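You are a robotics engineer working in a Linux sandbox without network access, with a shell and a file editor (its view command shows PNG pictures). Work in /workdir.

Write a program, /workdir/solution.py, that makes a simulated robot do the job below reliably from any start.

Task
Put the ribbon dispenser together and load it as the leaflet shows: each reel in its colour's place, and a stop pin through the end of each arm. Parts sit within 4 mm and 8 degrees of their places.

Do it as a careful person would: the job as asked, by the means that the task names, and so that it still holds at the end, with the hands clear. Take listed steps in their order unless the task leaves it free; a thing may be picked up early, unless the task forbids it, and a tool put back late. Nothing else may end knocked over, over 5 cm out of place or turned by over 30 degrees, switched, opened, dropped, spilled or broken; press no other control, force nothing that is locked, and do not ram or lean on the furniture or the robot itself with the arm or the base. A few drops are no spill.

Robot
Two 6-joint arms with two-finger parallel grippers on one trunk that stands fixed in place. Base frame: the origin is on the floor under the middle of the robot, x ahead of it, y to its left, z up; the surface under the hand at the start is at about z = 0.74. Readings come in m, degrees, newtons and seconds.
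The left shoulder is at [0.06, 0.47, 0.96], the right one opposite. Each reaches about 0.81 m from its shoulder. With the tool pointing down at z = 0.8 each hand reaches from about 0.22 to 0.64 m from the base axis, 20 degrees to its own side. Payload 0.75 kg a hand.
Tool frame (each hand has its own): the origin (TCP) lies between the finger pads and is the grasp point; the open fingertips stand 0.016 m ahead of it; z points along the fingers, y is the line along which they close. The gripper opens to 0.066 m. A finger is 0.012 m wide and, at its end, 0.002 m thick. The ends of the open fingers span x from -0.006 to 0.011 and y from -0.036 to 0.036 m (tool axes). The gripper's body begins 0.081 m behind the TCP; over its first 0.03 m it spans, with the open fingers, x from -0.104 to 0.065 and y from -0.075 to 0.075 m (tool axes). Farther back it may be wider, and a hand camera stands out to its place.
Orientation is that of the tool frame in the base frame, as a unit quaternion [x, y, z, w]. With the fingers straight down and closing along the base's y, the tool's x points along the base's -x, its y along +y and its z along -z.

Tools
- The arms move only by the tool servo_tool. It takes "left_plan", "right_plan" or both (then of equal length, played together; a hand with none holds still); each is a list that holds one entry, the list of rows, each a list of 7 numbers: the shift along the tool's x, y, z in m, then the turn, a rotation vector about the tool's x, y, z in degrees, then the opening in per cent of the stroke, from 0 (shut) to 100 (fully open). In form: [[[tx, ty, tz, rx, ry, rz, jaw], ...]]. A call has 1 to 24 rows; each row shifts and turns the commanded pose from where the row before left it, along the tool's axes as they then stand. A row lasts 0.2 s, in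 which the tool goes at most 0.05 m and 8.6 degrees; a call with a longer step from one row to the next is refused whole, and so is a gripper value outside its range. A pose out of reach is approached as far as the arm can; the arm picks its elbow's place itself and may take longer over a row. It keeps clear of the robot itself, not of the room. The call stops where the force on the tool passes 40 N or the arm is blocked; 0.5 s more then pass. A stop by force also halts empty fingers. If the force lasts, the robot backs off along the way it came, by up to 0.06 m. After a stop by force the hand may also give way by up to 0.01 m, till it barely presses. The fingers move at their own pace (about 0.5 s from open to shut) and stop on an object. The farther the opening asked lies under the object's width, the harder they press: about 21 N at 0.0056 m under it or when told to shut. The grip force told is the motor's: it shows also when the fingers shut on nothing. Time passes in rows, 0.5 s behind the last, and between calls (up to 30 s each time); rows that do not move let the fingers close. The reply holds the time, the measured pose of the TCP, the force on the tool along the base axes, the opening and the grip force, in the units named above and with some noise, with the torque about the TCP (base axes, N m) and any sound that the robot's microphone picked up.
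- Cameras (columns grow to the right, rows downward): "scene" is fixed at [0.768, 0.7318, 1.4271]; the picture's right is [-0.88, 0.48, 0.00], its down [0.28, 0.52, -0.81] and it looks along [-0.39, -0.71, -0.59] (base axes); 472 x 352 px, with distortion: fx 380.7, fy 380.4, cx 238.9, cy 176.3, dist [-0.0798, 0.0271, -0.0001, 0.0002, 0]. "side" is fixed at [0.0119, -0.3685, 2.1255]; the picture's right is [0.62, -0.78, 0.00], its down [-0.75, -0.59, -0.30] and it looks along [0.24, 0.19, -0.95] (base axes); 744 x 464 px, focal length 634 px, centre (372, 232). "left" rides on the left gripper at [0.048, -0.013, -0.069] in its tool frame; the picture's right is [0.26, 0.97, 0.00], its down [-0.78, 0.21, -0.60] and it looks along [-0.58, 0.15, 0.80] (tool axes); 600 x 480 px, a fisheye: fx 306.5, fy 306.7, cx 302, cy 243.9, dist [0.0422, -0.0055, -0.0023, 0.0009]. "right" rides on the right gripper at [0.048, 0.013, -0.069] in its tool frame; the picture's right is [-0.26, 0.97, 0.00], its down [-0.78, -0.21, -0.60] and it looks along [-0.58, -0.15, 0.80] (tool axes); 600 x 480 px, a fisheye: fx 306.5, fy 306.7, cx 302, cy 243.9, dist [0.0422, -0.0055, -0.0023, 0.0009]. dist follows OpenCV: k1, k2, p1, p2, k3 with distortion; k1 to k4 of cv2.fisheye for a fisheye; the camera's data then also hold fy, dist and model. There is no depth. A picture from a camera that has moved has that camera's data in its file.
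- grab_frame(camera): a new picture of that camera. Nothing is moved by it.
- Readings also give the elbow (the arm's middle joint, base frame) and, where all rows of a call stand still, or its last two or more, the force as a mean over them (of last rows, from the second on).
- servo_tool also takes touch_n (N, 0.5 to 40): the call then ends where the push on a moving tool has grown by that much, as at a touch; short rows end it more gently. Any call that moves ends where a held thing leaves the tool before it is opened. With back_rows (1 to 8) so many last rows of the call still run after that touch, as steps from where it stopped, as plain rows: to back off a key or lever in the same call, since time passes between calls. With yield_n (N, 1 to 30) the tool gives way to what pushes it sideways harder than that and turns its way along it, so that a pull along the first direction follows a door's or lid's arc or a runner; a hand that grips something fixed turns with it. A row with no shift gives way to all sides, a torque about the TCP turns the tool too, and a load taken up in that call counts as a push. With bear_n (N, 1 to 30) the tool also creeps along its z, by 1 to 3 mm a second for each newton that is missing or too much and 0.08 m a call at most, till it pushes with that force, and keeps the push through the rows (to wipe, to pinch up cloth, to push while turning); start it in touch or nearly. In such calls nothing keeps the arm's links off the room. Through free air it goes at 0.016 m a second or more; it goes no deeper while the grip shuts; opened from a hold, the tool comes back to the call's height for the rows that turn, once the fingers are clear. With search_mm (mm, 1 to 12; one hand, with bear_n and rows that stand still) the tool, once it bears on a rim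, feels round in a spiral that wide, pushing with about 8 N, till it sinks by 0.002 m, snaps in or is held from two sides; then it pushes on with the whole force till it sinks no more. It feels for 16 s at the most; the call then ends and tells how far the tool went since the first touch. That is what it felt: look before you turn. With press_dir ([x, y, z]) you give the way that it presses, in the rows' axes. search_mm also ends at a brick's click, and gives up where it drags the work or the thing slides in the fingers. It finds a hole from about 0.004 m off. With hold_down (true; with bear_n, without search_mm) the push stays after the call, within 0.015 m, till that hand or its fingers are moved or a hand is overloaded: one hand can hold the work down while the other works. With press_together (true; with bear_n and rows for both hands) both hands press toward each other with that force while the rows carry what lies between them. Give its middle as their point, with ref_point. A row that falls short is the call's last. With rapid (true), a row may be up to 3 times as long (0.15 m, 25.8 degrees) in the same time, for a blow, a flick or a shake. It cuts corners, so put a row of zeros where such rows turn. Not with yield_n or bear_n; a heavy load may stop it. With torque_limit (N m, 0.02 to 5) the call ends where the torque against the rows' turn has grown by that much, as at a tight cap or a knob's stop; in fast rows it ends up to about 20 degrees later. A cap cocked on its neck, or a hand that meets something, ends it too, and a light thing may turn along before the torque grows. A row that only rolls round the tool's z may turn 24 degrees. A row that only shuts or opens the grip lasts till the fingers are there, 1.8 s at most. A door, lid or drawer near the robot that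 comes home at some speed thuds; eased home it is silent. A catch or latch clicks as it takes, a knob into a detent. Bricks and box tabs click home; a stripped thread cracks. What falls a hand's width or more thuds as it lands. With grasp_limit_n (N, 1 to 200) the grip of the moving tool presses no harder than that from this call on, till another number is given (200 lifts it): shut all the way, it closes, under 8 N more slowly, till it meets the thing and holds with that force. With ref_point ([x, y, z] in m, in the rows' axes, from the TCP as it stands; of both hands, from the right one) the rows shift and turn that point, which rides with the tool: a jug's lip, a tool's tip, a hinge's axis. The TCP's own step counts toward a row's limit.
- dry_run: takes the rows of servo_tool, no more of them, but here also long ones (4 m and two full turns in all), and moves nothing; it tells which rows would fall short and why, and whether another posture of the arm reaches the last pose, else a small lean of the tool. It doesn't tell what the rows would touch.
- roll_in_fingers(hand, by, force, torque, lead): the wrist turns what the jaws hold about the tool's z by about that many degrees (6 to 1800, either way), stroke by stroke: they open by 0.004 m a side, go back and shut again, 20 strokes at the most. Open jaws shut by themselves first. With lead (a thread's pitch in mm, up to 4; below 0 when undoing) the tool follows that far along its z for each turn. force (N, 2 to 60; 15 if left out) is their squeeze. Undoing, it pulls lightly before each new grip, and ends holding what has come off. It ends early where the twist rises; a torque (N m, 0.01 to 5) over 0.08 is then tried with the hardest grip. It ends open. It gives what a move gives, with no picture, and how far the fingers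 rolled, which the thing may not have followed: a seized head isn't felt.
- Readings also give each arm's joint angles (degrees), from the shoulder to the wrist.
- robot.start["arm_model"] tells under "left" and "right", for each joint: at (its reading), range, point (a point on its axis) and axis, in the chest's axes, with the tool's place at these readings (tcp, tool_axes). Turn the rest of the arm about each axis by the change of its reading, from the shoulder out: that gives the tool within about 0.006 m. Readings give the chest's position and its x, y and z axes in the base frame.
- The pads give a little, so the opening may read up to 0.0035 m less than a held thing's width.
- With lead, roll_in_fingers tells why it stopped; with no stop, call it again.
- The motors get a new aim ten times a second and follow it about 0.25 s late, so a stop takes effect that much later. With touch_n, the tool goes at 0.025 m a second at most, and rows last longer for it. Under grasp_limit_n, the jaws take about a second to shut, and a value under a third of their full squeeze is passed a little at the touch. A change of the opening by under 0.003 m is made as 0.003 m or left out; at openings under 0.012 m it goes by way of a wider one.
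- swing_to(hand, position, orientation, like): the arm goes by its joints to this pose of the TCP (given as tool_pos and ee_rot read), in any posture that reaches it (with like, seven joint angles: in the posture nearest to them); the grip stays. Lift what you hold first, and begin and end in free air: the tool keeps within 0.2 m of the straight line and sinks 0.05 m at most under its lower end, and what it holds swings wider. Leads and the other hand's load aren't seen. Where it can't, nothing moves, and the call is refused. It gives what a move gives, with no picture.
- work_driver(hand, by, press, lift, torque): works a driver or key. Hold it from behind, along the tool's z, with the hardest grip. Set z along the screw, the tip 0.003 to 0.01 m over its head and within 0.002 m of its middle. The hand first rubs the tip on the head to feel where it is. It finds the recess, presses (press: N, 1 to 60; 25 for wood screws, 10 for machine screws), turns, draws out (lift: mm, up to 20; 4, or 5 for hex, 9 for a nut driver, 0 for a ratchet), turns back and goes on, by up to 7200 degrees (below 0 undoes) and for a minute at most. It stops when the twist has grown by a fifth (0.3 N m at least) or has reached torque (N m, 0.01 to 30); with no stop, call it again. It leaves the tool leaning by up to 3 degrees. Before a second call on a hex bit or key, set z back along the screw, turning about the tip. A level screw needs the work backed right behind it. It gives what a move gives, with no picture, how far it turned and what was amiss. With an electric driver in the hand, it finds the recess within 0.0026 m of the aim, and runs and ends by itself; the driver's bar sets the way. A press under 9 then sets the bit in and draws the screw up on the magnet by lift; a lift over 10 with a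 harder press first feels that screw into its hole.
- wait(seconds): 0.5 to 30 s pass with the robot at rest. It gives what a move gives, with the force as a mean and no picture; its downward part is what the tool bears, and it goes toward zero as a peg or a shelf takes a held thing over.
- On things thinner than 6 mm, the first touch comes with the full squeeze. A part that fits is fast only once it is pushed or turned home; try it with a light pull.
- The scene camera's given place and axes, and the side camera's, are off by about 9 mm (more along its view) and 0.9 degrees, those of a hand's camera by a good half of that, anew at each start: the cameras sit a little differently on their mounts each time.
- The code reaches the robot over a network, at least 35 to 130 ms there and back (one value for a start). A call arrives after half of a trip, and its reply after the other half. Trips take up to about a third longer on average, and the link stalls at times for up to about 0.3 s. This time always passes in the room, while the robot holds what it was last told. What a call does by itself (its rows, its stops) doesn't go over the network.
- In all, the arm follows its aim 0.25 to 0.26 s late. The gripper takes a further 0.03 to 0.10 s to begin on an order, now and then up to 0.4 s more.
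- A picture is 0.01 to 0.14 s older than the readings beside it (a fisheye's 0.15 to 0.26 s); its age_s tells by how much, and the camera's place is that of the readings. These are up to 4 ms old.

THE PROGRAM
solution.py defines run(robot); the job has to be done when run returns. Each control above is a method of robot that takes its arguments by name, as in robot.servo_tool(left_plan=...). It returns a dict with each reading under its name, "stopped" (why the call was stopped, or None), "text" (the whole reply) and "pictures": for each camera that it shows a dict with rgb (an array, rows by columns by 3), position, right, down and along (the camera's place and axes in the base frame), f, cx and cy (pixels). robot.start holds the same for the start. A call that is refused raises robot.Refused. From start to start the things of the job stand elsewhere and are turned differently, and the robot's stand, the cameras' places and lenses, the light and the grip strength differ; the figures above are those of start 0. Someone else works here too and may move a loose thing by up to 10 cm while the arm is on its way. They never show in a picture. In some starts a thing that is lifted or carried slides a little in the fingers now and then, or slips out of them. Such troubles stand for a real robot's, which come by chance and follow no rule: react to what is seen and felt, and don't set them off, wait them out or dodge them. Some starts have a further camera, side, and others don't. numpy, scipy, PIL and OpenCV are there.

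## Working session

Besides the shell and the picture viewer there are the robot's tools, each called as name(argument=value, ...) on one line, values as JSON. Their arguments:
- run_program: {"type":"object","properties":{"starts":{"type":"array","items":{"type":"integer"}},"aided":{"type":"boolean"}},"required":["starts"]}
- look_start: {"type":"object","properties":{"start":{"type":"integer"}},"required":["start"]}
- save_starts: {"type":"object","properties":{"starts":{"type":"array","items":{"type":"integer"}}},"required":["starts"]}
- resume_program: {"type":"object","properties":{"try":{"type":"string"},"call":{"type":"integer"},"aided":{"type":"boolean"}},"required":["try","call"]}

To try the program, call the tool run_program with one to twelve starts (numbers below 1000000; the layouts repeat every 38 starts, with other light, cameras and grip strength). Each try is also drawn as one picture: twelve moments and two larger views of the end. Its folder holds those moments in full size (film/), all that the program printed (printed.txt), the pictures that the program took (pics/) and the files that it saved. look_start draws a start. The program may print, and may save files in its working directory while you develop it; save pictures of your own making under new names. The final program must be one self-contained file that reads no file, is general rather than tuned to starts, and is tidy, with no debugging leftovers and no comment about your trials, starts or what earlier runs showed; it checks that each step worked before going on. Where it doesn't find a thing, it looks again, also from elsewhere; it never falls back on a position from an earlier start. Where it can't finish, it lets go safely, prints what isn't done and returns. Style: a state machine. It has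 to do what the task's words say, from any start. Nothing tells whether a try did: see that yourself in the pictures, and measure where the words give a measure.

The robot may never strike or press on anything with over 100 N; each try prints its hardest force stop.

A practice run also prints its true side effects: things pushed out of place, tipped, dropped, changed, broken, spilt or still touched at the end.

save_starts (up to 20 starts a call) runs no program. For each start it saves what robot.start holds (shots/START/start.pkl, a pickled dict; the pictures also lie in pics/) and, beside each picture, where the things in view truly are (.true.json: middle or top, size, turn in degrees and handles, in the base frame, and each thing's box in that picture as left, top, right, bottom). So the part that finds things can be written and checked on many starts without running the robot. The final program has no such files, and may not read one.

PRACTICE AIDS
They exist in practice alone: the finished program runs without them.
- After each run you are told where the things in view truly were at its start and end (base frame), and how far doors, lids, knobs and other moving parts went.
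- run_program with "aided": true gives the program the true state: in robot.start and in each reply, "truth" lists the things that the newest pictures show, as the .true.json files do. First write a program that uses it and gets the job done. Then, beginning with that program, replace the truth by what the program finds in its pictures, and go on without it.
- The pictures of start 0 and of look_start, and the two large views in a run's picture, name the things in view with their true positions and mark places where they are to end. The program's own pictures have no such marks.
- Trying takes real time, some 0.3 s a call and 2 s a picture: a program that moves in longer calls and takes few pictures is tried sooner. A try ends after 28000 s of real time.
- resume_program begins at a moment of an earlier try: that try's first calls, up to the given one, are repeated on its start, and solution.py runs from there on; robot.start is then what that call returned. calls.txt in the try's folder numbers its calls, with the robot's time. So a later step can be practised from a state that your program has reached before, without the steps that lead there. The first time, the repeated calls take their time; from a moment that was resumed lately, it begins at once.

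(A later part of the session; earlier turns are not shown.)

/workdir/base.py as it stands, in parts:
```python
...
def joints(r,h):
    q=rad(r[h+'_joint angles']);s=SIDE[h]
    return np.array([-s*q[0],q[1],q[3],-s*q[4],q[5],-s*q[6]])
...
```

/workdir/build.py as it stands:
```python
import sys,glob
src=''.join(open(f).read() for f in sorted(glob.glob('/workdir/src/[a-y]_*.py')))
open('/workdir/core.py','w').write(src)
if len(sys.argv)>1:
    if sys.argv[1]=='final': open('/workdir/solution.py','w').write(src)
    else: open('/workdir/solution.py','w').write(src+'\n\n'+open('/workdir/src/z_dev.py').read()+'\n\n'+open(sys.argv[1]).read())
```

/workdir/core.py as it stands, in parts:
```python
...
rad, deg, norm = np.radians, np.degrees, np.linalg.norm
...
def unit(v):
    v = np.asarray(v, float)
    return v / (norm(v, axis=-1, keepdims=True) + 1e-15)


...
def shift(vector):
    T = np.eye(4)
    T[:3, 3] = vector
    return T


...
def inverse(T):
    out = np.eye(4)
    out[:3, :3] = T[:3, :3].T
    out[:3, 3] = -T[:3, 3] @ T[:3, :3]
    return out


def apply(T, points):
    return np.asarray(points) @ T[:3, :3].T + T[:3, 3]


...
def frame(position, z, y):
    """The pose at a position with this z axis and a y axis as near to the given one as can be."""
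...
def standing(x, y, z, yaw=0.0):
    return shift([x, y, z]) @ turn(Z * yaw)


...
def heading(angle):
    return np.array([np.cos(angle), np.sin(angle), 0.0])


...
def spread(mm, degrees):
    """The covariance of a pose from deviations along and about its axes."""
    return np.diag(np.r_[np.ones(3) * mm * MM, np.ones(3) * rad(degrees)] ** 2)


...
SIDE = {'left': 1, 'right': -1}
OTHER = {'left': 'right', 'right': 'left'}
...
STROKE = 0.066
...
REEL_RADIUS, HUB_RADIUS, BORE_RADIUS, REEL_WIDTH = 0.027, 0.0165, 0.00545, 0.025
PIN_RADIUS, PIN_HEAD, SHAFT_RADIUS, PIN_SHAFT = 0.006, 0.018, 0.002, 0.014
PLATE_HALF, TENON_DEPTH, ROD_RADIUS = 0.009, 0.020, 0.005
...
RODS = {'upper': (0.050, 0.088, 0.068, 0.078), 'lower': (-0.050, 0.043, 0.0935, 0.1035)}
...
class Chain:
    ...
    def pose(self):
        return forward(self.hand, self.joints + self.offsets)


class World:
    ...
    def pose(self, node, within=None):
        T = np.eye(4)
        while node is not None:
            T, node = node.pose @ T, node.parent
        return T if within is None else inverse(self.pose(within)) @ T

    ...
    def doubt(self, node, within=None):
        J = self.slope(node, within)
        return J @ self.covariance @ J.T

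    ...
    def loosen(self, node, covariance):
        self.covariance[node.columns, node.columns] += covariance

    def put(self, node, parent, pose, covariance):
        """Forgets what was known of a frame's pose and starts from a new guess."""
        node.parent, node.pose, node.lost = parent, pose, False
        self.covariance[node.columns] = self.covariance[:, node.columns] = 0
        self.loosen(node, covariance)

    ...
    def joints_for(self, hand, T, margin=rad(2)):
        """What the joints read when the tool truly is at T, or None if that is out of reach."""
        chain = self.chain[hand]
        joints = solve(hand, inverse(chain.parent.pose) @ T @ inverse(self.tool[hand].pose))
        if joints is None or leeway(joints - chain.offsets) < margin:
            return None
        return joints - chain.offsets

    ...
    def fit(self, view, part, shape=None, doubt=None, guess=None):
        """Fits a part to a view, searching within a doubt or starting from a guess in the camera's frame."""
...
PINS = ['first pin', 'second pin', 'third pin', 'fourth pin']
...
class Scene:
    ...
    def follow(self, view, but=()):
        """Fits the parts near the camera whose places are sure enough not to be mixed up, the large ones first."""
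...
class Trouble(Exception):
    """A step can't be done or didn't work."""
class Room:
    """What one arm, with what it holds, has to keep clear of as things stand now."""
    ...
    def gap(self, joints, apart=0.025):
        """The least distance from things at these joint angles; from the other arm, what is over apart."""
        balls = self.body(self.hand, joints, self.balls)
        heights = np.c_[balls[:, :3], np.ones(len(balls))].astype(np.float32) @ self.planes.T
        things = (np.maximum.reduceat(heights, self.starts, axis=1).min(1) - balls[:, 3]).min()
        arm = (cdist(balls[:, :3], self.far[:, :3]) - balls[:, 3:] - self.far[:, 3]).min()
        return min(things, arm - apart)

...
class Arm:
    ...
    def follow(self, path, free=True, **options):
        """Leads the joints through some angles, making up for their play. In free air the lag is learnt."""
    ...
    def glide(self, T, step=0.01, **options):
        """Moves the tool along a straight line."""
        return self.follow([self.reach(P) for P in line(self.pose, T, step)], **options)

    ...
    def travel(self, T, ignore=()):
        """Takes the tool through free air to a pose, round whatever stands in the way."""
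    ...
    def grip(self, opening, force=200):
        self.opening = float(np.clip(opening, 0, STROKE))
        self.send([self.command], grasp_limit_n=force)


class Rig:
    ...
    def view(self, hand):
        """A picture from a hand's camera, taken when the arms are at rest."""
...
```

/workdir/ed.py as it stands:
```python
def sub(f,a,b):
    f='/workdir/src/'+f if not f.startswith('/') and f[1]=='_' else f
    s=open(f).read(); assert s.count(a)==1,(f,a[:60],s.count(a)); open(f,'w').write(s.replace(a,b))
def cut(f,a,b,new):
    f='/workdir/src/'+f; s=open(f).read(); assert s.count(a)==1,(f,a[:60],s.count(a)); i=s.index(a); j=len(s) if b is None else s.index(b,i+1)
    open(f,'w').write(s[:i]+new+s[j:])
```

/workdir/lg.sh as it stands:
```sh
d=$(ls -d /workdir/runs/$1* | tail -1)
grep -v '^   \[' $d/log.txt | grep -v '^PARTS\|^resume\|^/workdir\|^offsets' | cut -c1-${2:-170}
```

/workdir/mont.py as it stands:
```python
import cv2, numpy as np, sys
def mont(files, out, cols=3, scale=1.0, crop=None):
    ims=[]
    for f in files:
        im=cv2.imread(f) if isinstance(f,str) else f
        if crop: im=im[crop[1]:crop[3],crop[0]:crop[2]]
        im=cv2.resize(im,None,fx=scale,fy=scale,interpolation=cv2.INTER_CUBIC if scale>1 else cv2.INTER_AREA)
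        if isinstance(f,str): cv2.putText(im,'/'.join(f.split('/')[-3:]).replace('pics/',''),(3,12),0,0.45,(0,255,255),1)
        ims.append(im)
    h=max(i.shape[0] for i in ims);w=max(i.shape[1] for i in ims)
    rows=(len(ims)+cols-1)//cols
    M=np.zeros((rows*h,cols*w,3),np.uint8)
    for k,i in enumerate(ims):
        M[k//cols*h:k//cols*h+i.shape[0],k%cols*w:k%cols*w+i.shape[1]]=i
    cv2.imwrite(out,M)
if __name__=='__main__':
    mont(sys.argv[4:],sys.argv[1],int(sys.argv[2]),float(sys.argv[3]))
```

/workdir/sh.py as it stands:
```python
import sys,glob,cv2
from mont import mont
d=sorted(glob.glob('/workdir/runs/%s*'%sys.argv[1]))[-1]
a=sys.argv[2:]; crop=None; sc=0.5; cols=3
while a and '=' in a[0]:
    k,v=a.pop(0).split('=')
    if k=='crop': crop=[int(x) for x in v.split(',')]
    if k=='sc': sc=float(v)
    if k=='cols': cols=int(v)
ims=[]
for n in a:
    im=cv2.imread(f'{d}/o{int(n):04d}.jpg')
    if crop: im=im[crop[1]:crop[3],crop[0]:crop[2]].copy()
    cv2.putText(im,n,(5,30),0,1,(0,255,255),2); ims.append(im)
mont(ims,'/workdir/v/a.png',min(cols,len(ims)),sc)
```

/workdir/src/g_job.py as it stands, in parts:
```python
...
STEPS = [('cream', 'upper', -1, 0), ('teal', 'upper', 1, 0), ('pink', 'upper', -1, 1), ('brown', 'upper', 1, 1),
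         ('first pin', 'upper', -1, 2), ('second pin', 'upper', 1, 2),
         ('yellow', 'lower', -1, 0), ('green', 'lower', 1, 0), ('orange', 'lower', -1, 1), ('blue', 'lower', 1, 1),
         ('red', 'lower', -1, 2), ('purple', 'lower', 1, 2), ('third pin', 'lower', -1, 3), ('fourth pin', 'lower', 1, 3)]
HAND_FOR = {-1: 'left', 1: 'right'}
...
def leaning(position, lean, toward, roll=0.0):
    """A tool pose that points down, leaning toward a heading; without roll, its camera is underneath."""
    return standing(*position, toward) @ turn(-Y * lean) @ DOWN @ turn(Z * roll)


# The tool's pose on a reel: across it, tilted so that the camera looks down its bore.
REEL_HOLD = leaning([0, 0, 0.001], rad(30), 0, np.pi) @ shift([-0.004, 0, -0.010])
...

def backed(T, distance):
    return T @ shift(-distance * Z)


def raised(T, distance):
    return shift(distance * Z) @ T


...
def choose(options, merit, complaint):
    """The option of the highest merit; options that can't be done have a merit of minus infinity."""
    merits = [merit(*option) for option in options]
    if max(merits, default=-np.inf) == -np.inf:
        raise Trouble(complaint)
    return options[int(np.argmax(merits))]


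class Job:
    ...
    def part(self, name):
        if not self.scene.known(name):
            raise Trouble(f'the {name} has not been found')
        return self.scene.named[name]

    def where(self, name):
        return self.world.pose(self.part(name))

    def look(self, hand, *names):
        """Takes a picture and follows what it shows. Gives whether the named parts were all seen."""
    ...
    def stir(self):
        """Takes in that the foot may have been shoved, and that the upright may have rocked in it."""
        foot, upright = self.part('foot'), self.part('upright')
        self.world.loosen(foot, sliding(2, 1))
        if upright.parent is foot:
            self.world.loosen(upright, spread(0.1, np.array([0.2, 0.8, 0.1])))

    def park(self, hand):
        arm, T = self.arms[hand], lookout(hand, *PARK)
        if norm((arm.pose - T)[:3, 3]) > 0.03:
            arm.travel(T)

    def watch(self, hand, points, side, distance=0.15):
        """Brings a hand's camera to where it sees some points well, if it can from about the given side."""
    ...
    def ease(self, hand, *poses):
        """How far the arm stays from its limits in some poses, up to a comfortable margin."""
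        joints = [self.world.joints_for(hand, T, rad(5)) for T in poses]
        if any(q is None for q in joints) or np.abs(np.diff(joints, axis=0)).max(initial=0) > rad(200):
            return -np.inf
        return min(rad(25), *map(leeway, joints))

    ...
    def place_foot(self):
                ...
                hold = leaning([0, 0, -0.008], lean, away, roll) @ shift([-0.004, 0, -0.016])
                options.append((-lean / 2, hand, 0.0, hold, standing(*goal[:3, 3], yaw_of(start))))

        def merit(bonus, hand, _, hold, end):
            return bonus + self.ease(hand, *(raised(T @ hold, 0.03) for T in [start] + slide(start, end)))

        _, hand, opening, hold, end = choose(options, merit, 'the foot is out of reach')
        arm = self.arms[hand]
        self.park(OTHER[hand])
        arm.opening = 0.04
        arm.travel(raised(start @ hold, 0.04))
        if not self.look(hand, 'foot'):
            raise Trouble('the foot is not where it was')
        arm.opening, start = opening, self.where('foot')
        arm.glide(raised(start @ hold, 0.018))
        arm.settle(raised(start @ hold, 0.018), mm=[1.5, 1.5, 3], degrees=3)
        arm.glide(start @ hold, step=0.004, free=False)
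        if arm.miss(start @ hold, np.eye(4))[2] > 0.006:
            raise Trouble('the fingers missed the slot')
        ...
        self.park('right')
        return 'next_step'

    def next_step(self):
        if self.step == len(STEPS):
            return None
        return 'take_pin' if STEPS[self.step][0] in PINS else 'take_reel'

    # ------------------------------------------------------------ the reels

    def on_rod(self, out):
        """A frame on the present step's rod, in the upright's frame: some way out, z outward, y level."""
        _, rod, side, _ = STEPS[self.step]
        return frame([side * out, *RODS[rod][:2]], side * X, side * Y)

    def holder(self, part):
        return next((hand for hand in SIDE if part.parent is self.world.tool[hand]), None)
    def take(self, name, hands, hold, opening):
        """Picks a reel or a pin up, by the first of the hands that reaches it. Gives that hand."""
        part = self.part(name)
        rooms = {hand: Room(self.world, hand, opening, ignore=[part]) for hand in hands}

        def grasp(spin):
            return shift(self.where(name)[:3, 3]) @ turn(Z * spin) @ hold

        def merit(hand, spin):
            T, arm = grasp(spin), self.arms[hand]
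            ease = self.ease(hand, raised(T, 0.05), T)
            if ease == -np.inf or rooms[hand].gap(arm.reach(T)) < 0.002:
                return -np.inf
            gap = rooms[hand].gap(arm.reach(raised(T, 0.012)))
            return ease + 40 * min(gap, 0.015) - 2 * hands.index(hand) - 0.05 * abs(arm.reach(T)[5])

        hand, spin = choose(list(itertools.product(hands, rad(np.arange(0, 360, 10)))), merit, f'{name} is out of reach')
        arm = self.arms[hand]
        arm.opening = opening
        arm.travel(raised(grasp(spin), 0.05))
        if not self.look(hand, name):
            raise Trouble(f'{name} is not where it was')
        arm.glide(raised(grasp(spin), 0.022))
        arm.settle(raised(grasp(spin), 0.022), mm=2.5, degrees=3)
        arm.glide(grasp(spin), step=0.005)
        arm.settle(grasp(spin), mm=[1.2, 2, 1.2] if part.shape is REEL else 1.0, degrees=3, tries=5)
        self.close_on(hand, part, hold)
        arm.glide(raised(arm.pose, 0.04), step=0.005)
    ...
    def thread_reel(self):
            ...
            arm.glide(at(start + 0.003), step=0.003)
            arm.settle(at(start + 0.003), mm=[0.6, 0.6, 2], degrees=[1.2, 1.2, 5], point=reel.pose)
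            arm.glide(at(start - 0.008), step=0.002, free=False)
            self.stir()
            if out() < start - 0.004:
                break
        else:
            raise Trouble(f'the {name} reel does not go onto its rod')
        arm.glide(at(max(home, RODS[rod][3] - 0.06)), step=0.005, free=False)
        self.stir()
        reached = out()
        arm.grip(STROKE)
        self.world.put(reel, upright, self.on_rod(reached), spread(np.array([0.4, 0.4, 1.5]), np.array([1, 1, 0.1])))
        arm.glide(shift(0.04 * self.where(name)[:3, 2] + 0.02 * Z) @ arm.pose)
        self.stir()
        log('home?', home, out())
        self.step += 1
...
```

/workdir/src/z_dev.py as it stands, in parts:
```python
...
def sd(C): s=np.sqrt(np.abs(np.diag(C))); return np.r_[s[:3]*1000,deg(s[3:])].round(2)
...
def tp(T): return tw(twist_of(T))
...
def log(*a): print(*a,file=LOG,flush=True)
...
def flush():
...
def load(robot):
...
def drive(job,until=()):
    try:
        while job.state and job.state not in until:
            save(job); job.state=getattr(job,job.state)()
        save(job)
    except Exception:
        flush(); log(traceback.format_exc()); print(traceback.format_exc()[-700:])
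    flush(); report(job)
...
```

```bash
cd /workdir && python3 - <<'E'
from ed import *
sub('g_job.py','spread(0.1, np.array([0.2, 0.8, 0.1]))','spread(0.03, np.array([0.2, 0.8, 0.1]))')
cut('g_job.py','# The tool\'s pose on a reel','def backed','''def reel_hold(tilt=rad(30)):
    """The tool's pose on a reel: across it, tilted; at 30 degrees its camera looks down the bore."""
    return leaning([0, 0, 0.001], tilt, 0, np.pi) @ shift([-0.004, 0, -0.010])


def pin_hold(lean, height):
    """The tool's pose on a pin: its fingertips end at a height on the head, and its camera sees the shaft."""
    return leaning([0, 0, height], lean, 0) @ shift([-0.005, 0, -0.016])


REEL_HOLD = reel_hold()


''')
cut('g_job.py','    def next_step(self):','    # ------------------------------------------------------------ the reels','''    def next_step(self):
        if self.step == len(STEPS):
            return 'finish'
        return 'take_pin' if STEPS[self.step][0] in PINS else 'take_reel'

    def finish(self):
        for hand in SIDE:
            self.park(hand)
        return None

''')
cut('g_job.py','''        arm.glide(at(max(home''',None,'''        arm.glide(at(max(home - 0.001, RODS[rod][3] - 0.06)), step=0.005, free=False)
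        self.stir()
        reached = out()
        arm.grip(STROKE)
        self.world.put(reel, upright, self.on_rod(reached), spread(np.array([0.4, 0.4, 1.5]), np.array([1, 1, 0.1])))
        arm.glide(shift(0.04 * self.where(name)[:3, 2] + 0.02 * Z) @ arm.pose)
        self.stir()
        return 'push_reel'

    def push_reel(self):
        """Checks how far in a reel sits on its rod, and pushes it home with the fingertips on either side of the rod."""
        name, _, side, rank = STEPS[self.step]
        reel, upright, hand = self.part(name), self.part('upright'), HAND_FOR[side]
        arm, home = self.arms[hand], PLATE_HALF + (rank + 0.5) * REEL_WIDTH

        def at(out):
            return (self.where('upright') @ self.on_rod(out + REEL_WIDTH / 2) @ leaning(0 * Z, rad(50), 0, np.pi)
                    @ shift([0.001, 0, -0.016]))

        for _ in range(4):
            if not self.look(hand, name, 'upright'):
                raise Trouble(f'the {name} reel does not show on its rod')
            out = side * reel.pose[0, 3]
            log('home?', home, out, sd(self.world.doubt(reel, upright)))
            if out < home + 0.002:
                self.step += 1
                return 'next_step'
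            arm.opening = STROKE
            arm.travel(at(out + 0.025))
            arm.grip(0.026)
            arm.glide(at(home - 0.002), step=0.004, free=False)
            self.stir()
            arm.glide(at(home + 0.03))
            self.world.put(reel, upright, self.on_rod(home), spread(np.array([0.4, 0.4, 2.5]), np.array([1, 1, 0.1])))
        raise Trouble(f'the {name} reel does not go home')

    # ------------------------------------------------------------ the pins

    def socket(self):
        """The mouth of the present step's hole in the upright's frame; z points up and x to the robot's left."""
        _, rod, side, _ = STEPS[self.step]
        y, z, hole, _ = RODS[rod]
        return standing(side * hole, y, z + ROD_RADIUS, np.pi)

    def take_pin(self):
        """Only the right hand reaches the pins. For a left end it leans over the reels and holds the pin high up."""
        name, _, side, _ = STEPS[self.step]
        home = self.where('upright') @ self.socket()

        def merit(lean, hold):
            return self.ease('right', raised(home @ hold, 0.04), home @ hold) - 0.6 * lean

        leans, height = (rad([25, 30]), 0.007) if side > 0 else (rad([28, 32, 36, 40, 44]), 0.010)
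        _, hold = choose([(lean, pin_hold(lean, height)) for lean in leans], merit, 'the hole is out of reach')
        self.take(name, ['right'], hold, 0.03)
        return 'fit_pin'

    def fit_pin(self):
        """Lowers the pin onto its hole, correcting the aim after each miss, and lets it go when it is in."""
        name, _, side, _ = STEPS[self.step]
        arm, pin, upright, socket = self.arms['right'], self.part(name), self.part('upright'), self.socket()
        end = shift(-PIN_SHAFT * Z)

        def at(aside, height):
            return self.where('upright') @ socket @ shift([*aside, height]) @ inverse(pin.pose @ end)

        def tip():
            if not self.look('right', name, 'upright') or side < 0 and not self.look('left', name, 'upright'):
                raise Trouble('the pin and its hole do not show')
            log('==', tp(inverse(socket) @ self.world.pose(pin, upright) @ end), sd(self.world.doubt(pin, upright))[:3])
            return (inverse(socket) @ self.world.pose(pin, upright) @ end)[:3, 3]

        aim = np.zeros(2)
        arm.travel(at(aim, 0.025))
        if side < 0:
            self.watch('left', apply(self.where('upright') @ socket, [0.002 * Z, 0.03 * Z]), unit([-0.3, 1, 0.6]), 0.12)
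        tip()
        for attempt in range(16):
            arm.glide(at(aim, 0.009), step=0.003)
            tip()
            probe = 0.0002 * np.sqrt(max(attempt - 2, 0)) * heading(2.4 * attempt)[:2]
            arm.glide(at(aim + probe, -0.0035), step=0.0025, free=False)
            self.stir()
            reached = tip()
            if reached[2] < -0.0018 and norm(reached[:2]) < 0.002:
                break
            aim = np.clip(aim - 0.5 * (reached[:2] - probe), -0.002, 0.002)
            arm.glide(raised(arm.pose, 0.008 - reached[2]), step=0.003, free=False)
            self.stir()
        else:
            raise Trouble('the pin does not go into its hole')
        depth = PIN_SHAFT - 0.001 if side > 0 else 0.006
        arm.glide(raised(arm.pose, -depth - reached[2]), step=0.002, free=False)
        self.stir()
        tip()
        arm.grip(0.024)
        self.world.put(pin, upright, socket, spread(np.array([0.3, 0.3, 3]), np.array([1, 1, 0.1])))
        arm.glide(raised(backed(arm.pose, 0.02), 0.015))
        self.stir()
        tip()
        self.step += 1
        return 'next_step'
''')
sub('g_job.py',"arm.opening = opening\n        arm.travel(raised(grasp(spin), 0.05))","self.park(OTHER[hand])\n        arm.opening = opening\n        arm.travel(raised(grasp(spin), 0.05))")
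sub('g_job.py','''        """Picks a reel or a pin up, by the first of the hands that reaches it. Gives that hand."""
''','''        """Picks a reel or a pin up, by the first of the hands that reaches it. Gives that hand."""
''')
E
cat > exp.py <<'E'
DUMP=True
def run(robot):
    job=load(robot)
    drive(job)
E
python3 build.py exp.py
```

```text
(no output)
```

resume_program(try="019_start18", call=238)

```text
start 18: the program ran to its end; ended at 433 s after 21 calls; force stops 0; side effects: rr pin2 is still touched; picture: runs/028_start18/film.png
truly, at the start (base frame, m): dispenser foot middle [0.444, 0.004, 0.754], turned 179.0 degrees; dispenser upright middle [0.499, 0.347, 0.81], turned -86.0 degrees; ribbon reel middle [0.383, 0.425, 0.77], turned -86.0 degrees; ribbon reel middle [0.299, -0.362, 0.77], turned -92.0 degrees; ribbon reel middle [0.292, 0.33, 0.77], turned 30.0 degrees; ribbon reel middle [0.383, -0.365, 0.77], turned -92.0 degrees; ribbon reel middle [0.312, 0.247, 0.77], turned -86.0 degrees; ribbon reel middle [0.306, -0.19, 0.77], turned -92.0 degrees; ribbon reel middle [0.299, 0.418, 0.77], turned -86.0 degrees; ribbon reel middle [0.396, 0.253, 0.77], turned -86.0 degrees; ribbon reel middle [0.46, -0.298, 0.77], turned 72.0 degrees; ribbon reel middle [0.39, -0.194, 0.77], turned -92.0 degrees; stop pin middle [0.528, -0.21, 0.761], turned -92.0 degrees; stop pin middle [0.526, -0.26, 0.761], turned -92.0 degrees; stop pin middle [0.525, -0.31, 0.761], turned -92.0 degrees; stop pin middle [0.523, -0.36, 0.761], turned -92.0 degrees
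truly, at the end (base frame, m): dispenser foot middle [0.351, 0.005, 0.754], turned 95.0 degrees; dispenser upright middle [0.351, 0.005, 0.814], turned -85.0 degrees; ribbon reel middle [0.383, 0.425, 0.77], turned -86.0 degrees; ribbon reel middle [0.299, -0.362, 0.77], turned -92.0 degrees; ribbon reel middle [0.292, 0.33, 0.77], turned 30.0 degrees; ribbon reel middle [0.383, -0.365, 0.77], turned -92.0 degrees; ribbon reel middle [0.312, 0.247, 0.77], turned -86.0 degrees; ribbon reel middle [0.306, -0.19, 0.77], turned -92.0 degrees; ribbon reel middle [0.399, 0.031, 0.855], turned -175.0 degrees; ribbon reel middle [0.397, 0.057, 0.855], turned -175.0 degrees; ribbon reel middle [0.403, -0.012, 0.855], turned 5.0 degrees; ribbon reel middle [0.405, -0.037, 0.855], turned 5.0 degrees; stop pin middle [0.528, -0.21, 0.761], turned -92.0 degrees; stop pin middle [0.526, -0.26, 0.761], turned -92.0 degrees; stop pin middle [0.396, 0.077, 0.902], turned -70.0 degrees; stop pin middle [0.523, -0.36, 0.761], turned -92.0 degrees
Traceback (most recent call last):
  File "solution.py", line 1943, in drive
    save(job); job.state=getattr(job,job.state)()
                         ~~~~~~~~~~~~~~~~~~~~~~^^
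  File "solution.py", line 1841, in fit_pin
    tip()
    ~~~^^
  File "solution.py", line 1833, in tip
    raise Trouble('the pin and its hole do not show')
<run_path>.Trouble: the pin and its hole do not show
```

```bash
cd /workdir && ./lg.sh 028 200 | grep -v trim | tail -70
```

```text
STATE take_pin 4 at call 239, t=390.3, cpu=1
  view 246 r first pin:0.88/19/2 first pin:0.88/19/0 first pin:0.88/19/0 right board:1.00/6/4 foot:1.00/3/0 third pin:0.81/8/3 fourth pin:1.00/10/0
in hand [-0.48  0.14  0.34  1.24 -0.32  0.  ] [0.32 0.14 0.29 0.22 0.37 0.16] 0.0108
  view 252 r first pin:0.93/27/1 right board:1.00/4/1 foot:1.00/7/1 third pin:0.96/14/3 fourth pin:1.00/8/1
STATE fit_pin 4 at call 253, t=414.4, cpu=3
  view 259 r first pin:0.82/25/8 first pin:0.92/25/1 first pin:0.92/25/0 upright:1.00/4/0 upright:1.00/4/0 upright:0.91/4/0 foot:1.00/2/1 left board:1.00/7/4 cream:0.91/7/1 pink:1.00/11/4 blue:0.99/19
Traceback (most recent call last):
  File "solution.py", line 1943, in drive
    save(job); job.state=getattr(job,job.state)()
                         ~~~~~~~~~~~~~~~~~~~~~~^^
  File "solution.py", line 1841, in fit_pin
    tip()
    ~~~^^
  File "solution.py", line 1833, in tip
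    raise Trouble('the pin and its hole do not show')
<run_path>.Trouble: the pin and its hole do not show
```

```bash
cd /workdir && tail -12 runs/028*/log.txt | head -3 | cut -c1-200; grep '^   \[' runs/028*/log.txt | tail -5 | cut -c1-200;  python3 sh.py 028 cols=2 sc=0.55 246 259
```

```text
  File "solution.py", line 1943, in drive
    save(job); job.state=getattr(job,job.state)()
                         ~~~~~~~~~~~~~~~~~~~~~~^^
   [250] 411.6 servo r n=9  p=[0.5236, -0.3131, 0.8246] F=[1.6, 0.1, -3.5] w=0.0108  
   [254] 420.0 servo r n=24  p=[0.3116, -0.0199, 1.1038] F=[-4.6, -6.3, -3.1] w=0.0108  
   [255] 422.7 servo r n=10  p=[0.3923, 0.077, 0.9276] F=[-7.1, -8.4, -0.8] w=0.0108  
   [256] 429.7 servo l n=24  p=[0.3643, 0.1755, 0.9587] F=[-3.4, 2.1, 0.0] w=0.066  
   [257] 431.7 servo l n=7  p=[0.3542, 0.1245, 0.8793] F=[-2.0, 1.9, 2.6] w=0.066  
```

View /workdir/v/a.png

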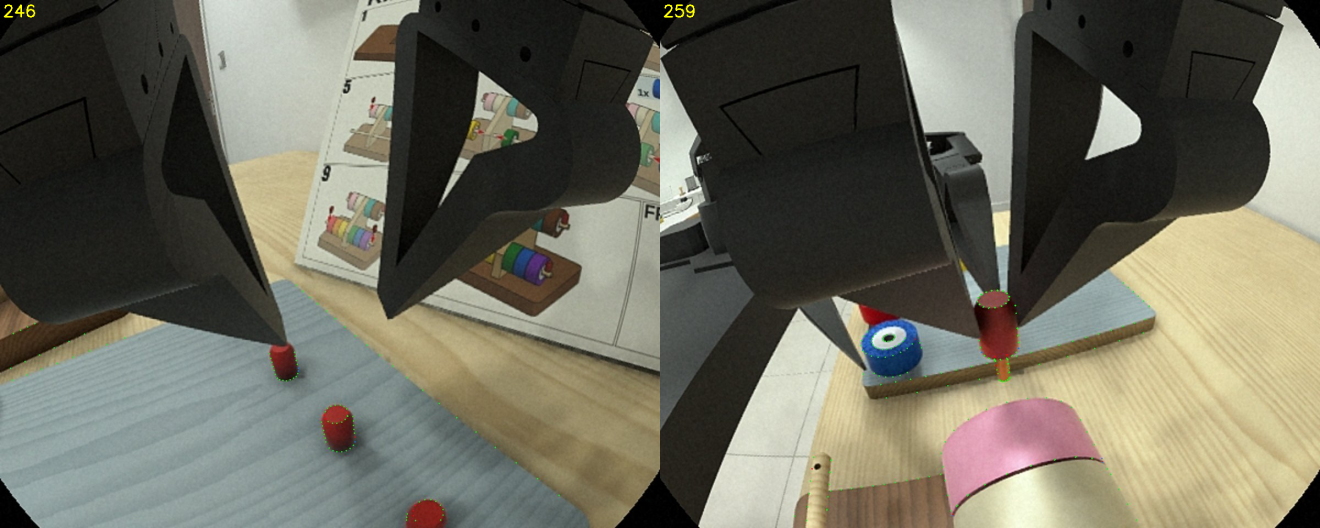

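```bash
cd /workdir && python3 - <<'E'
from ed import *
sub('g_job.py','''            if not self.look('right', name, 'upright') or side < 0 and not self.look('left', name, 'upright'):
''','''            if side < 0:
                self.look('right', name)
            if not self.look(HAND_FOR[side], 'upright', name):
''')
E
python3 build.py exp.py
```

```text
(no output)
```

resume_program(try="028_start18", call=253)

```text
start 18: the program ran to its end; ended at 544 s after 82 calls; force stops 0; side effects: rr yellow is still touched; picture: runs/029_start18/film.png
truly, at the start (base frame, m): dispenser foot middle [0.444, 0.004, 0.754], turned 179.0 degrees; dispenser upright middle [0.499, 0.347, 0.81], turned -86.0 degrees; ribbon reel middle [0.383, 0.425, 0.77], turned -86.0 degrees; ribbon reel middle [0.299, -0.362, 0.77], turned -92.0 degrees; ribbon reel middle [0.292, 0.33, 0.77], turned 30.0 degrees; ribbon reel middle [0.383, -0.365, 0.77], turned -92.0 degrees; ribbon reel middle [0.312, 0.247, 0.77], turned -86.0 degrees; ribbon reel middle [0.306, -0.19, 0.77], turned -92.0 degrees; ribbon reel middle [0.299, 0.418, 0.77], turned -86.0 degrees; ribbon reel middle [0.396, 0.253, 0.77], turned -86.0 degrees; ribbon reel middle [0.46, -0.298, 0.77], turned 72.0 degrees; ribbon reel middle [0.39, -0.194, 0.77], turned -92.0 degrees; stop pin middle [0.528, -0.21, 0.761], turned -92.0 degrees; stop pin middle [0.526, -0.26, 0.761], turned -92.0 degrees; stop pin middle [0.525, -0.31, 0.761], turned -92.0 degrees; stop pin middle [0.523, -0.36, 0.761], turned -92.0 degrees
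truly, at the end (base frame, m): dispenser foot middle [0.351, 0.005, 0.754], turned 95.0 degrees; dispenser upright middle [0.351, 0.005, 0.814], turned -85.0 degrees; ribbon reel middle [0.288, 0.128, 0.811], turned -176.0 degrees; ribbon reel middle [0.299, -0.362, 0.77], turned -92.0 degrees; ribbon reel middle [0.292, 0.33, 0.77], turned 30.0 degrees; ribbon reel middle [0.383, -0.365, 0.77], turned -92.0 degrees; ribbon reel middle [0.312, 0.247, 0.77], turned -86.0 degrees; ribbon reel middle [0.306, -0.19, 0.77], turned -92.0 degrees; ribbon reel middle [0.4, 0.031, 0.855], turned -175.0 degrees; ribbon reel middle [0.397, 0.056, 0.855], turned -175.0 degrees; ribbon reel middle [0.403, -0.012, 0.855], turned 5.0 degrees; ribbon reel middle [0.405, -0.037, 0.855], turned 5.0 degrees; stop pin middle [0.407, -0.058, 0.864], turned -56.0 degrees; stop pin middle [0.527, -0.26, 0.761], turned -92.0 degrees; stop pin middle [0.395, 0.077, 0.864], turned -68.0 degrees; stop pin middle [0.523, -0.36, 0.761], turned -92.0 degrees
Traceback (most recent call last):
  File "solution.py", line 1945, in drive
    save(job); job.state=getattr(job,job.state)()
                         ~~~~~~~~~~~~~~~~~~~~~~^^
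  File "solution.py", line 1756, in thread_reel
    out()
    ~~~^^
  File "solution.py", line 1748, in out
    raise Trouble(f'the {name} reel and its rod do not show')
<run_path>.Trouble: the yellow reel and its rod do not show
```

```bash
cd /workdir && ./lg.sh 029 150 | grep -v trim | tail -70
```

```text
STATE fit_pin 4 at call 254, t=415.5, cpu=1
  view 260 r first pin:0.85/26/1 first pin:0.85/26/0 first pin:0.85/27/0 foot:1.00/2/1 left board:1.00/7/4 cream:0.95/7/4 pink:1.00/11/3 upright:1.00/
== [-0.08  2.32 24.27  0.11  0.52 -0.  ] [0.4  0.23 0.29]
  view 262 l upright:0.79/28/2 upright:0.79/28/2 upright:0.79/28/2 first pin:0.85/22/7 first pin:0.98/22/3 foot:1.00/12/9 left board:1.00/2/1 right bo
  view 265 r first pin:0.89/21/4 first pin:0.89/21/1 first pin:0.92/21/0 foot:1.00/3/0 left board:0.97/6/1 cream:0.89/9/1 pink:0.97/12/1 upright:0.67/
== [-0.95  0.37  8.32  0.07  1.11  0.22] [0.22 0.18 0.17]
  view 267 l upright:0.76/29/1 upright:0.76/29/0 upright:0.76/29/0 first pin:0.94/21/1 foot:1.00/12/3 left board:0.80/2/0 right board:0.90/5/0 pink:0.
  view 270 r first pin:1.00/11/0 foot:1.00/3/0 left board:0.91/5/0 cream:0.85/10/3 pink:0.97/12/5 upright:0.84/8/2 blue:0.99/7/2
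== [-0.3  -0.14 -3.77 -0.08 -0.07 -0.12] [0.21 0.17 0.16]
  view 272 l upright:0.74/27/3 upright:0.74/27/0 upright:0.74/27/0 first pin:0.84/16/2 first pin:0.84/16/1 first pin:0.84/16/0 foot:1.00/12/3 left boa
  view 275 r first pin:1.00/9/0 foot:1.00/3/1 left board:0.87/4/1 cream:0.96/10/1 pink:0.97/11/0 upright:0.95/8/2 blue:0.98/6/0
== [-0.32 -0.02 -7.33 -0.18 -0.04  0.13] [0.2  0.17 0.16]
  view 277 l upright:0.77/27/2 upright:0.77/27/0 upright:0.77/27/0 first pin:0.96/13/1 foot:1.00/12/4 left board:1.00/2/2 right board:0.88/4/0 pink:0.
  view 281 r first pin:0.96/11/1 foot:1.00/3/0 left board:1.00/6/0 cream:0.97/10/1 pink:0.97/12/5 upright:0.92/4/0 blue:1.00/4/1 yellow:1.00/4/1
== [ -0.02  -0.12 -13.05  -1.16   0.59  -0.01] [0.19 0.15 0.19]
  view 283 l upright:0.81/24/3 upright:0.81/24/0 upright:0.81/24/0 first pin:0.95/19/3 foot:1.00/12/2 left board:1.00/2/1 right board:0.85/6/0 pink:0.
STATE next_step 5 at call 284, t=461.3, cpu=10
STATE take_pin 5 at call 285, t=462.4, cpu=10
  view 290 r second pin:0.84/19/2 second pin:0.84/19/1 second pin:0.84/19/0 right board:1.00/5/2 foot:1.00/2/1 fourth pin:0.71/19/0
in hand [ 0.   -0.15  1.67  0.65 -0.06 -0.  ] [0.34 0.14 0.31 0.22 0.39 0.16] 0.0111
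  view 297 r second pin:0.90/25/1 second pin:0.90/25/1 second pin:0.90/25/0 right board:1.00/4/1 foot:0.90/4/1 fourth pin:0.69/19/0 upright:0.71/5/1
STATE fit_pin 5 at call 298, t=486.4, cpu=11
== [-1.28 -0.66 26.85 -0.54  0.09  0.02] [0.35 0.23 0.31]
  view 301 r upright:0.79/29/2 upright:0.79/29/1 upright:0.79/29/1 second pin:0.87/25/2 second pin:0.90/25/0 second pin:0.90/25/0 foot:0.89/8/0 brown:
== [-0.94  1.69  6.78  0.22  0.1  -0.06] [0.3  0.19 0.27]
  view 304 r upright:0.79/27/1 upright:0.79/27/1 upright:0.79/27/1 second pin:0.83/25/0 second pin:0.83/25/0 second pin:0.82/25/0 foot:0.79/8/0 brown:
== [ 0.57  0.14 -2.67 -0.   -0.23 -0.05] [0.29 0.19 0.26]
  view 307 r upright:0.81/27/0 upright:0.81/27/0 upright:0.81/27/0 second pin:0.97/22/0 foot:0.90/8/1 brown:0.83/16/0
== [  0.7   -0.2  -12.88   0.11  -0.36   0.03] [0.28 0.18 0.27]
  view 310 r upright:0.84/24/1 upright:0.84/24/1 upright:0.84/24/1 second pin:0.97/15/1 foot:0.90/8/2 brown:0.95/7/0
== [  0.24  -0.   -12.44  -1.01  -0.73  -0.  ] [0.25 0.18 0.41]
  view 314 r upright:0.78/23/0 upright:0.78/23/0 upright:0.78/23/0 second pin:1.00/19/2 foot:0.82/8/0 brown:0.97/20/1 teal:0.76/6/8 cream:0.76/6/0 pin
STATE next_step 6 at call 315, t=508.8, cpu=16
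STATE take_reel 6 at call 316, t=509.9, cpu=16
  view 320 l yellow:1.00/24/1 left board:1.00/4/3 red:0.72/18/1 blue:1.00/3/2
in hand [ 0.52 -0.23 -1.03 -1.91  3.61  0.  ] [0.13 0.14 0.15 0.4  0.37 0.16] 0.0522
  view 327 l yellow:0.99/24/5 left board:1.00/3/3 red:0.69/14/1
STATE thread_reel 6 at call 328, t=530.3, cpu=17
== [-38.97  -2.09  14.5    0.46   1.56   0.  ] [0.39 0.6  0.7  0.51 0.41 1.51] [343.24   4.56 -84.11]
  view 332 l yellow:0.85/24/29 yellow:0.94/24/3 upright:0.74/14/5 upright:0.78/11/3 upright:0.62/13/2 foot:0.60/16/8 pink:0.81/7/5
  view 335 l yellow:0.97/24/0 upright:0.84/5/3 foot:0.75/10/4 cream:0.80/5/4
Traceback (most recent call last):
  File "solution.py", line 1945, in drive
    save(job); job.state=getattr(job,job.state)()
                         ~~~~~~~~~~~~~~~~~~~~~~^^
  File "solution.py", line 1756, in thread_reel
    out()
    ~~~^^
  File "solution.py", line 1748, in out
    raise Trouble(f'the {name} reel and its rod do not show')
<run_path>.Trouble: the yellow reel and its rod do not show
```

```bash
cd /workdir && python3 sh.py 029 cols=2 sc=0.6 272 283 332 335
```

```text
(no output)
```

View /workdir/v/a.png

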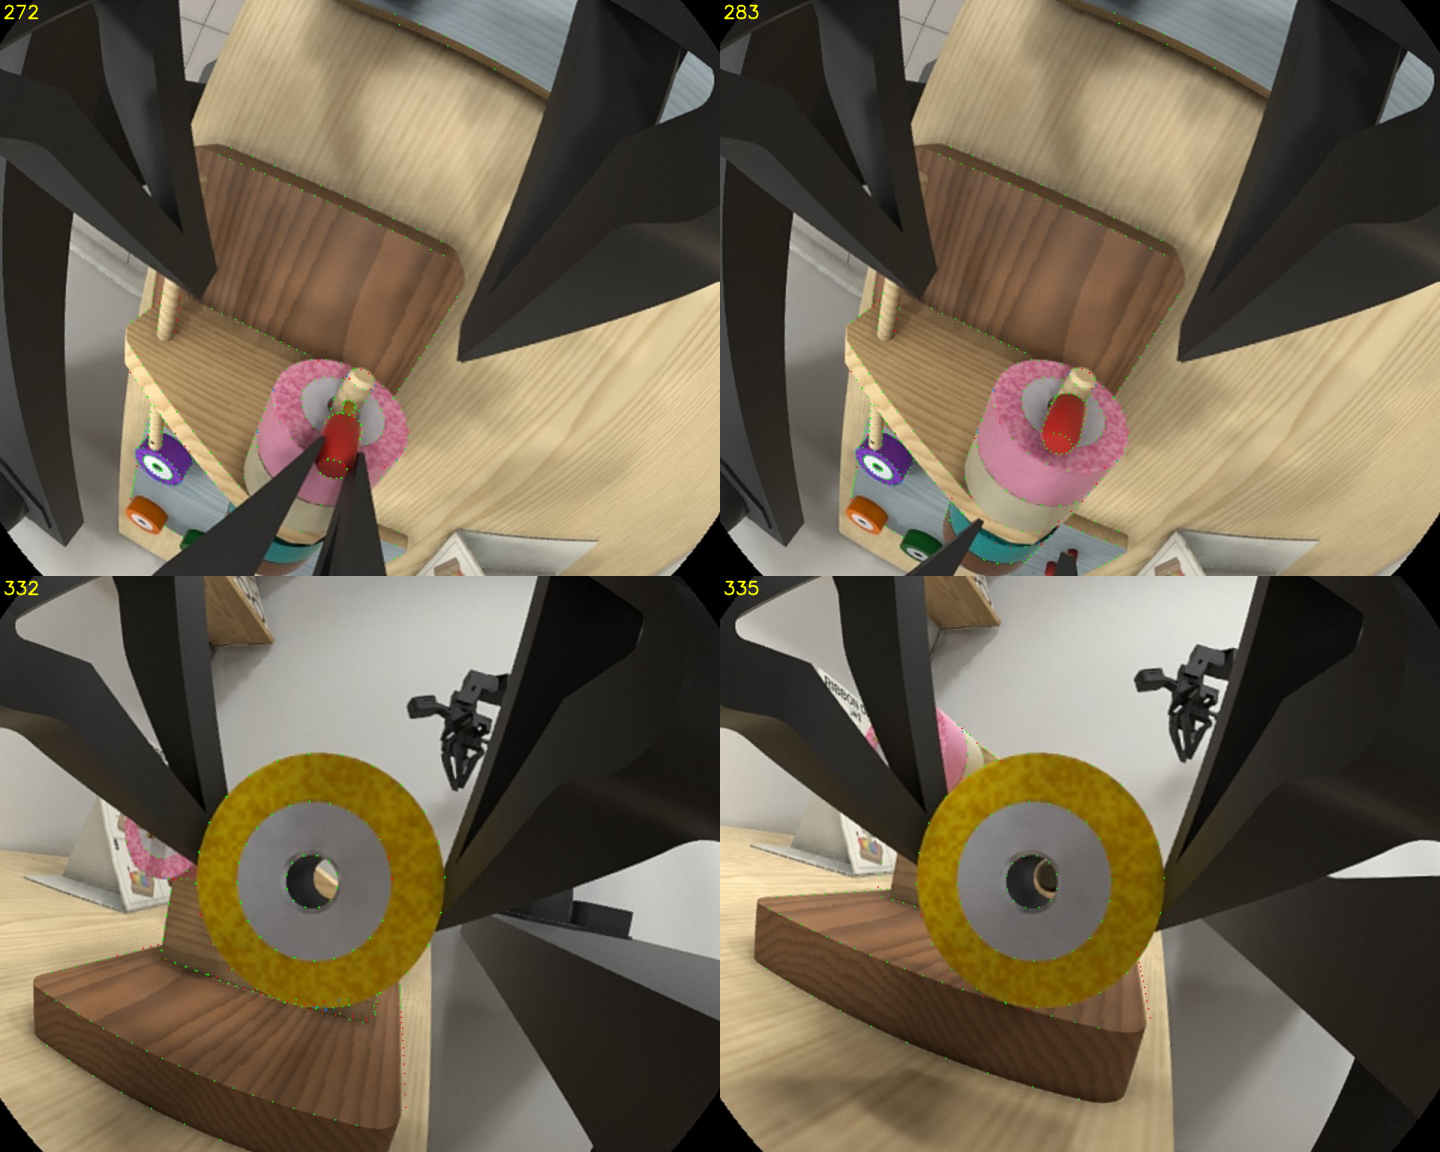

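```bash
cd /workdir
cat > exp.py <<'E'
DUMP=True
def run(robot):
    job=load(robot); W=job.world; rng=np.random.default_rng(2); D=[]
    for hand in SIDE:
        job.park(OTHER[hand]); arm=job.arms[hand]; arm.opening=STROKE; n=0; s=SIDE[hand]
        while n<30:
            mount=W.camera[hand].pose; sight=inverse(frame(mount[:3,3],[-0.1,0.1*s,1],Y))
            target=apply(job.where('upright'),[0,0,0.02]); lean=rad(rng.uniform(0,85))
            T=backed(leaning(target,lean,-s*rad(rng.uniform(10,170)),rng.choice([0,0,0,np.pi/2,-np.pi/2,np.pi])+rng.uniform(-0.4,0.4)),rng.uniform(0.17,0.27))@sight
            q=W.joints_for(hand,T,rad(5))
            if q is None or Room(W,hand,STROKE).gap(q)<0.02: continue
            try: arm.travel(T)
            except Trouble as e: log(e); continue
            n+=1; v=job.rig.view(hand); old=W.covariance.copy(); W.loosen(W.tool[hand],spread(1.0,0.5)); fits={k:W.fit(v,job.part(k)) for k in ('foot','upright')}; W.covariance=old
            D.append((hand,v.joints.copy(),{k:(f.pose,np.linalg.inv(f.covariance)-np.linalg.inv(f.prior),f.support,f.evidence) for k,f in fits.items() if hasattr(f,'pose')}))
            job.scene.outcome={}; W.loosen(W.tool[hand],spread(0.5,0.25)); job.scene.follow(v)
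    pickle.dump((D,job.where('foot'),job.where('upright'),{h:(W.chain[h].parent.pose,W.chain[h].offsets,W.camera[h].pose) for h in SIDE}),open('D.pkl','wb')); flush()
E
python3 build.py exp.py
```

```text
(no output)
```

resume_program(try="019_start18", call=238)

```text
start 18: the program crashed; ended at 531 s after 63 calls; force stops 0; side effects: none; picture: runs/030_start18/film.png
truly, at the start (base frame, m): dispenser foot middle [0.444, 0.004, 0.754], turned 179.0 degrees; dispenser upright middle [0.499, 0.347, 0.81], turned -86.0 degrees; ribbon reel middle [0.383, 0.425, 0.77], turned -86.0 degrees; ribbon reel middle [0.299, -0.362, 0.77], turned -92.0 degrees; ribbon reel middle [0.292, 0.33, 0.77], turned 30.0 degrees; ribbon reel middle [0.383, -0.365, 0.77], turned -92.0 degrees; ribbon reel middle [0.312, 0.247, 0.77], turned -86.0 degrees; ribbon reel middle [0.306, -0.19, 0.77], turned -92.0 degrees; ribbon reel middle [0.299, 0.418, 0.77], turned -86.0 degrees; ribbon reel middle [0.396, 0.253, 0.77], turned -86.0 degrees; ribbon reel middle [0.46, -0.298, 0.77], turned 72.0 degrees; ribbon reel middle [0.39, -0.194, 0.77], turned -92.0 degrees; stop pin middle [0.528, -0.21, 0.761], turned -92.0 degrees; stop pin middle [0.526, -0.26, 0.761], turned -92.0 degrees; stop pin middle [0.525, -0.31, 0.761], turned -92.0 degrees; stop pin middle [0.523, -0.36, 0.761], turned -92.0 degrees
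truly, at the end (base frame, m): dispenser foot middle [0.351, 0.005, 0.754], turned 95.0 degrees; dispenser upright middle [0.351, 0.005, 0.814], turned -85.0 degrees; ribbon reel middle [0.383, 0.425, 0.77], turned -86.0 degrees; ribbon reel middle [0.299, -0.362, 0.77], turned -92.0 degrees; ribbon reel middle [0.292, 0.33, 0.77], turned 30.0 degrees; ribbon reel middle [0.383, -0.365, 0.77], turned -92.0 degrees; ribbon reel middle [0.312, 0.247, 0.77], turned -86.0 degrees; ribbon reel middle [0.306, -0.19, 0.77], turned -92.0 degrees; ribbon reel middle [0.399, 0.031, 0.855], turned -175.0 degrees; ribbon reel middle [0.397, 0.057, 0.855], turned -175.0 degrees; ribbon reel middle [0.403, -0.012, 0.855], turned 5.0 degrees; ribbon reel middle [0.405, -0.037, 0.855], turned 5.0 degrees; stop pin middle [0.528, -0.21, 0.761], turned -92.0 degrees; stop pin middle [0.526, -0.26, 0.761], turned -92.0 degrees; stop pin middle [0.525, -0.31, 0.761], turned -92.0 degrees; stop pin middle [0.523, -0.36, 0.761], turned -92.0 degrees
Traceback (most recent call last):
  File "solution.py", line 1967, in run
    try: arm.travel(T)
         ~~~~~~~~~~^^^
  File "solution.py", line 1291, in travel
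    if self.follow(way[:-1] + ease + [goal]):
       ~~~~~~~~~~~^^^^^^^^^^^^^^^^^^^^^^^^^^
  File "solution.py", line 1243, in follow
    done = self.send(commands, **options)
  File "solution.py", line 1225, in send
    reply = self.rig.call('servo_tool', **{self.hand + '_plan': [rows]}, **options)
  File "solution.py", line 1914, in _call2
    def _call2(self,*a,**k): flush(); return _call(self,*a,**k)
                                             ~~~~~^^^^^^^^^^^^^
  File "solution.py", line 1340, in call
    self.take(getattr(self.robot, tool)(**arguments))
              ~~~~~~~~~~~~~~~~~~~~~~~~~^^^^^^^^^^^^^
  File "solution.py", line 1883, in g
    out=f(**a); s.n+=1
Refused: row 1 steps farther than a row can; nothing moved
```

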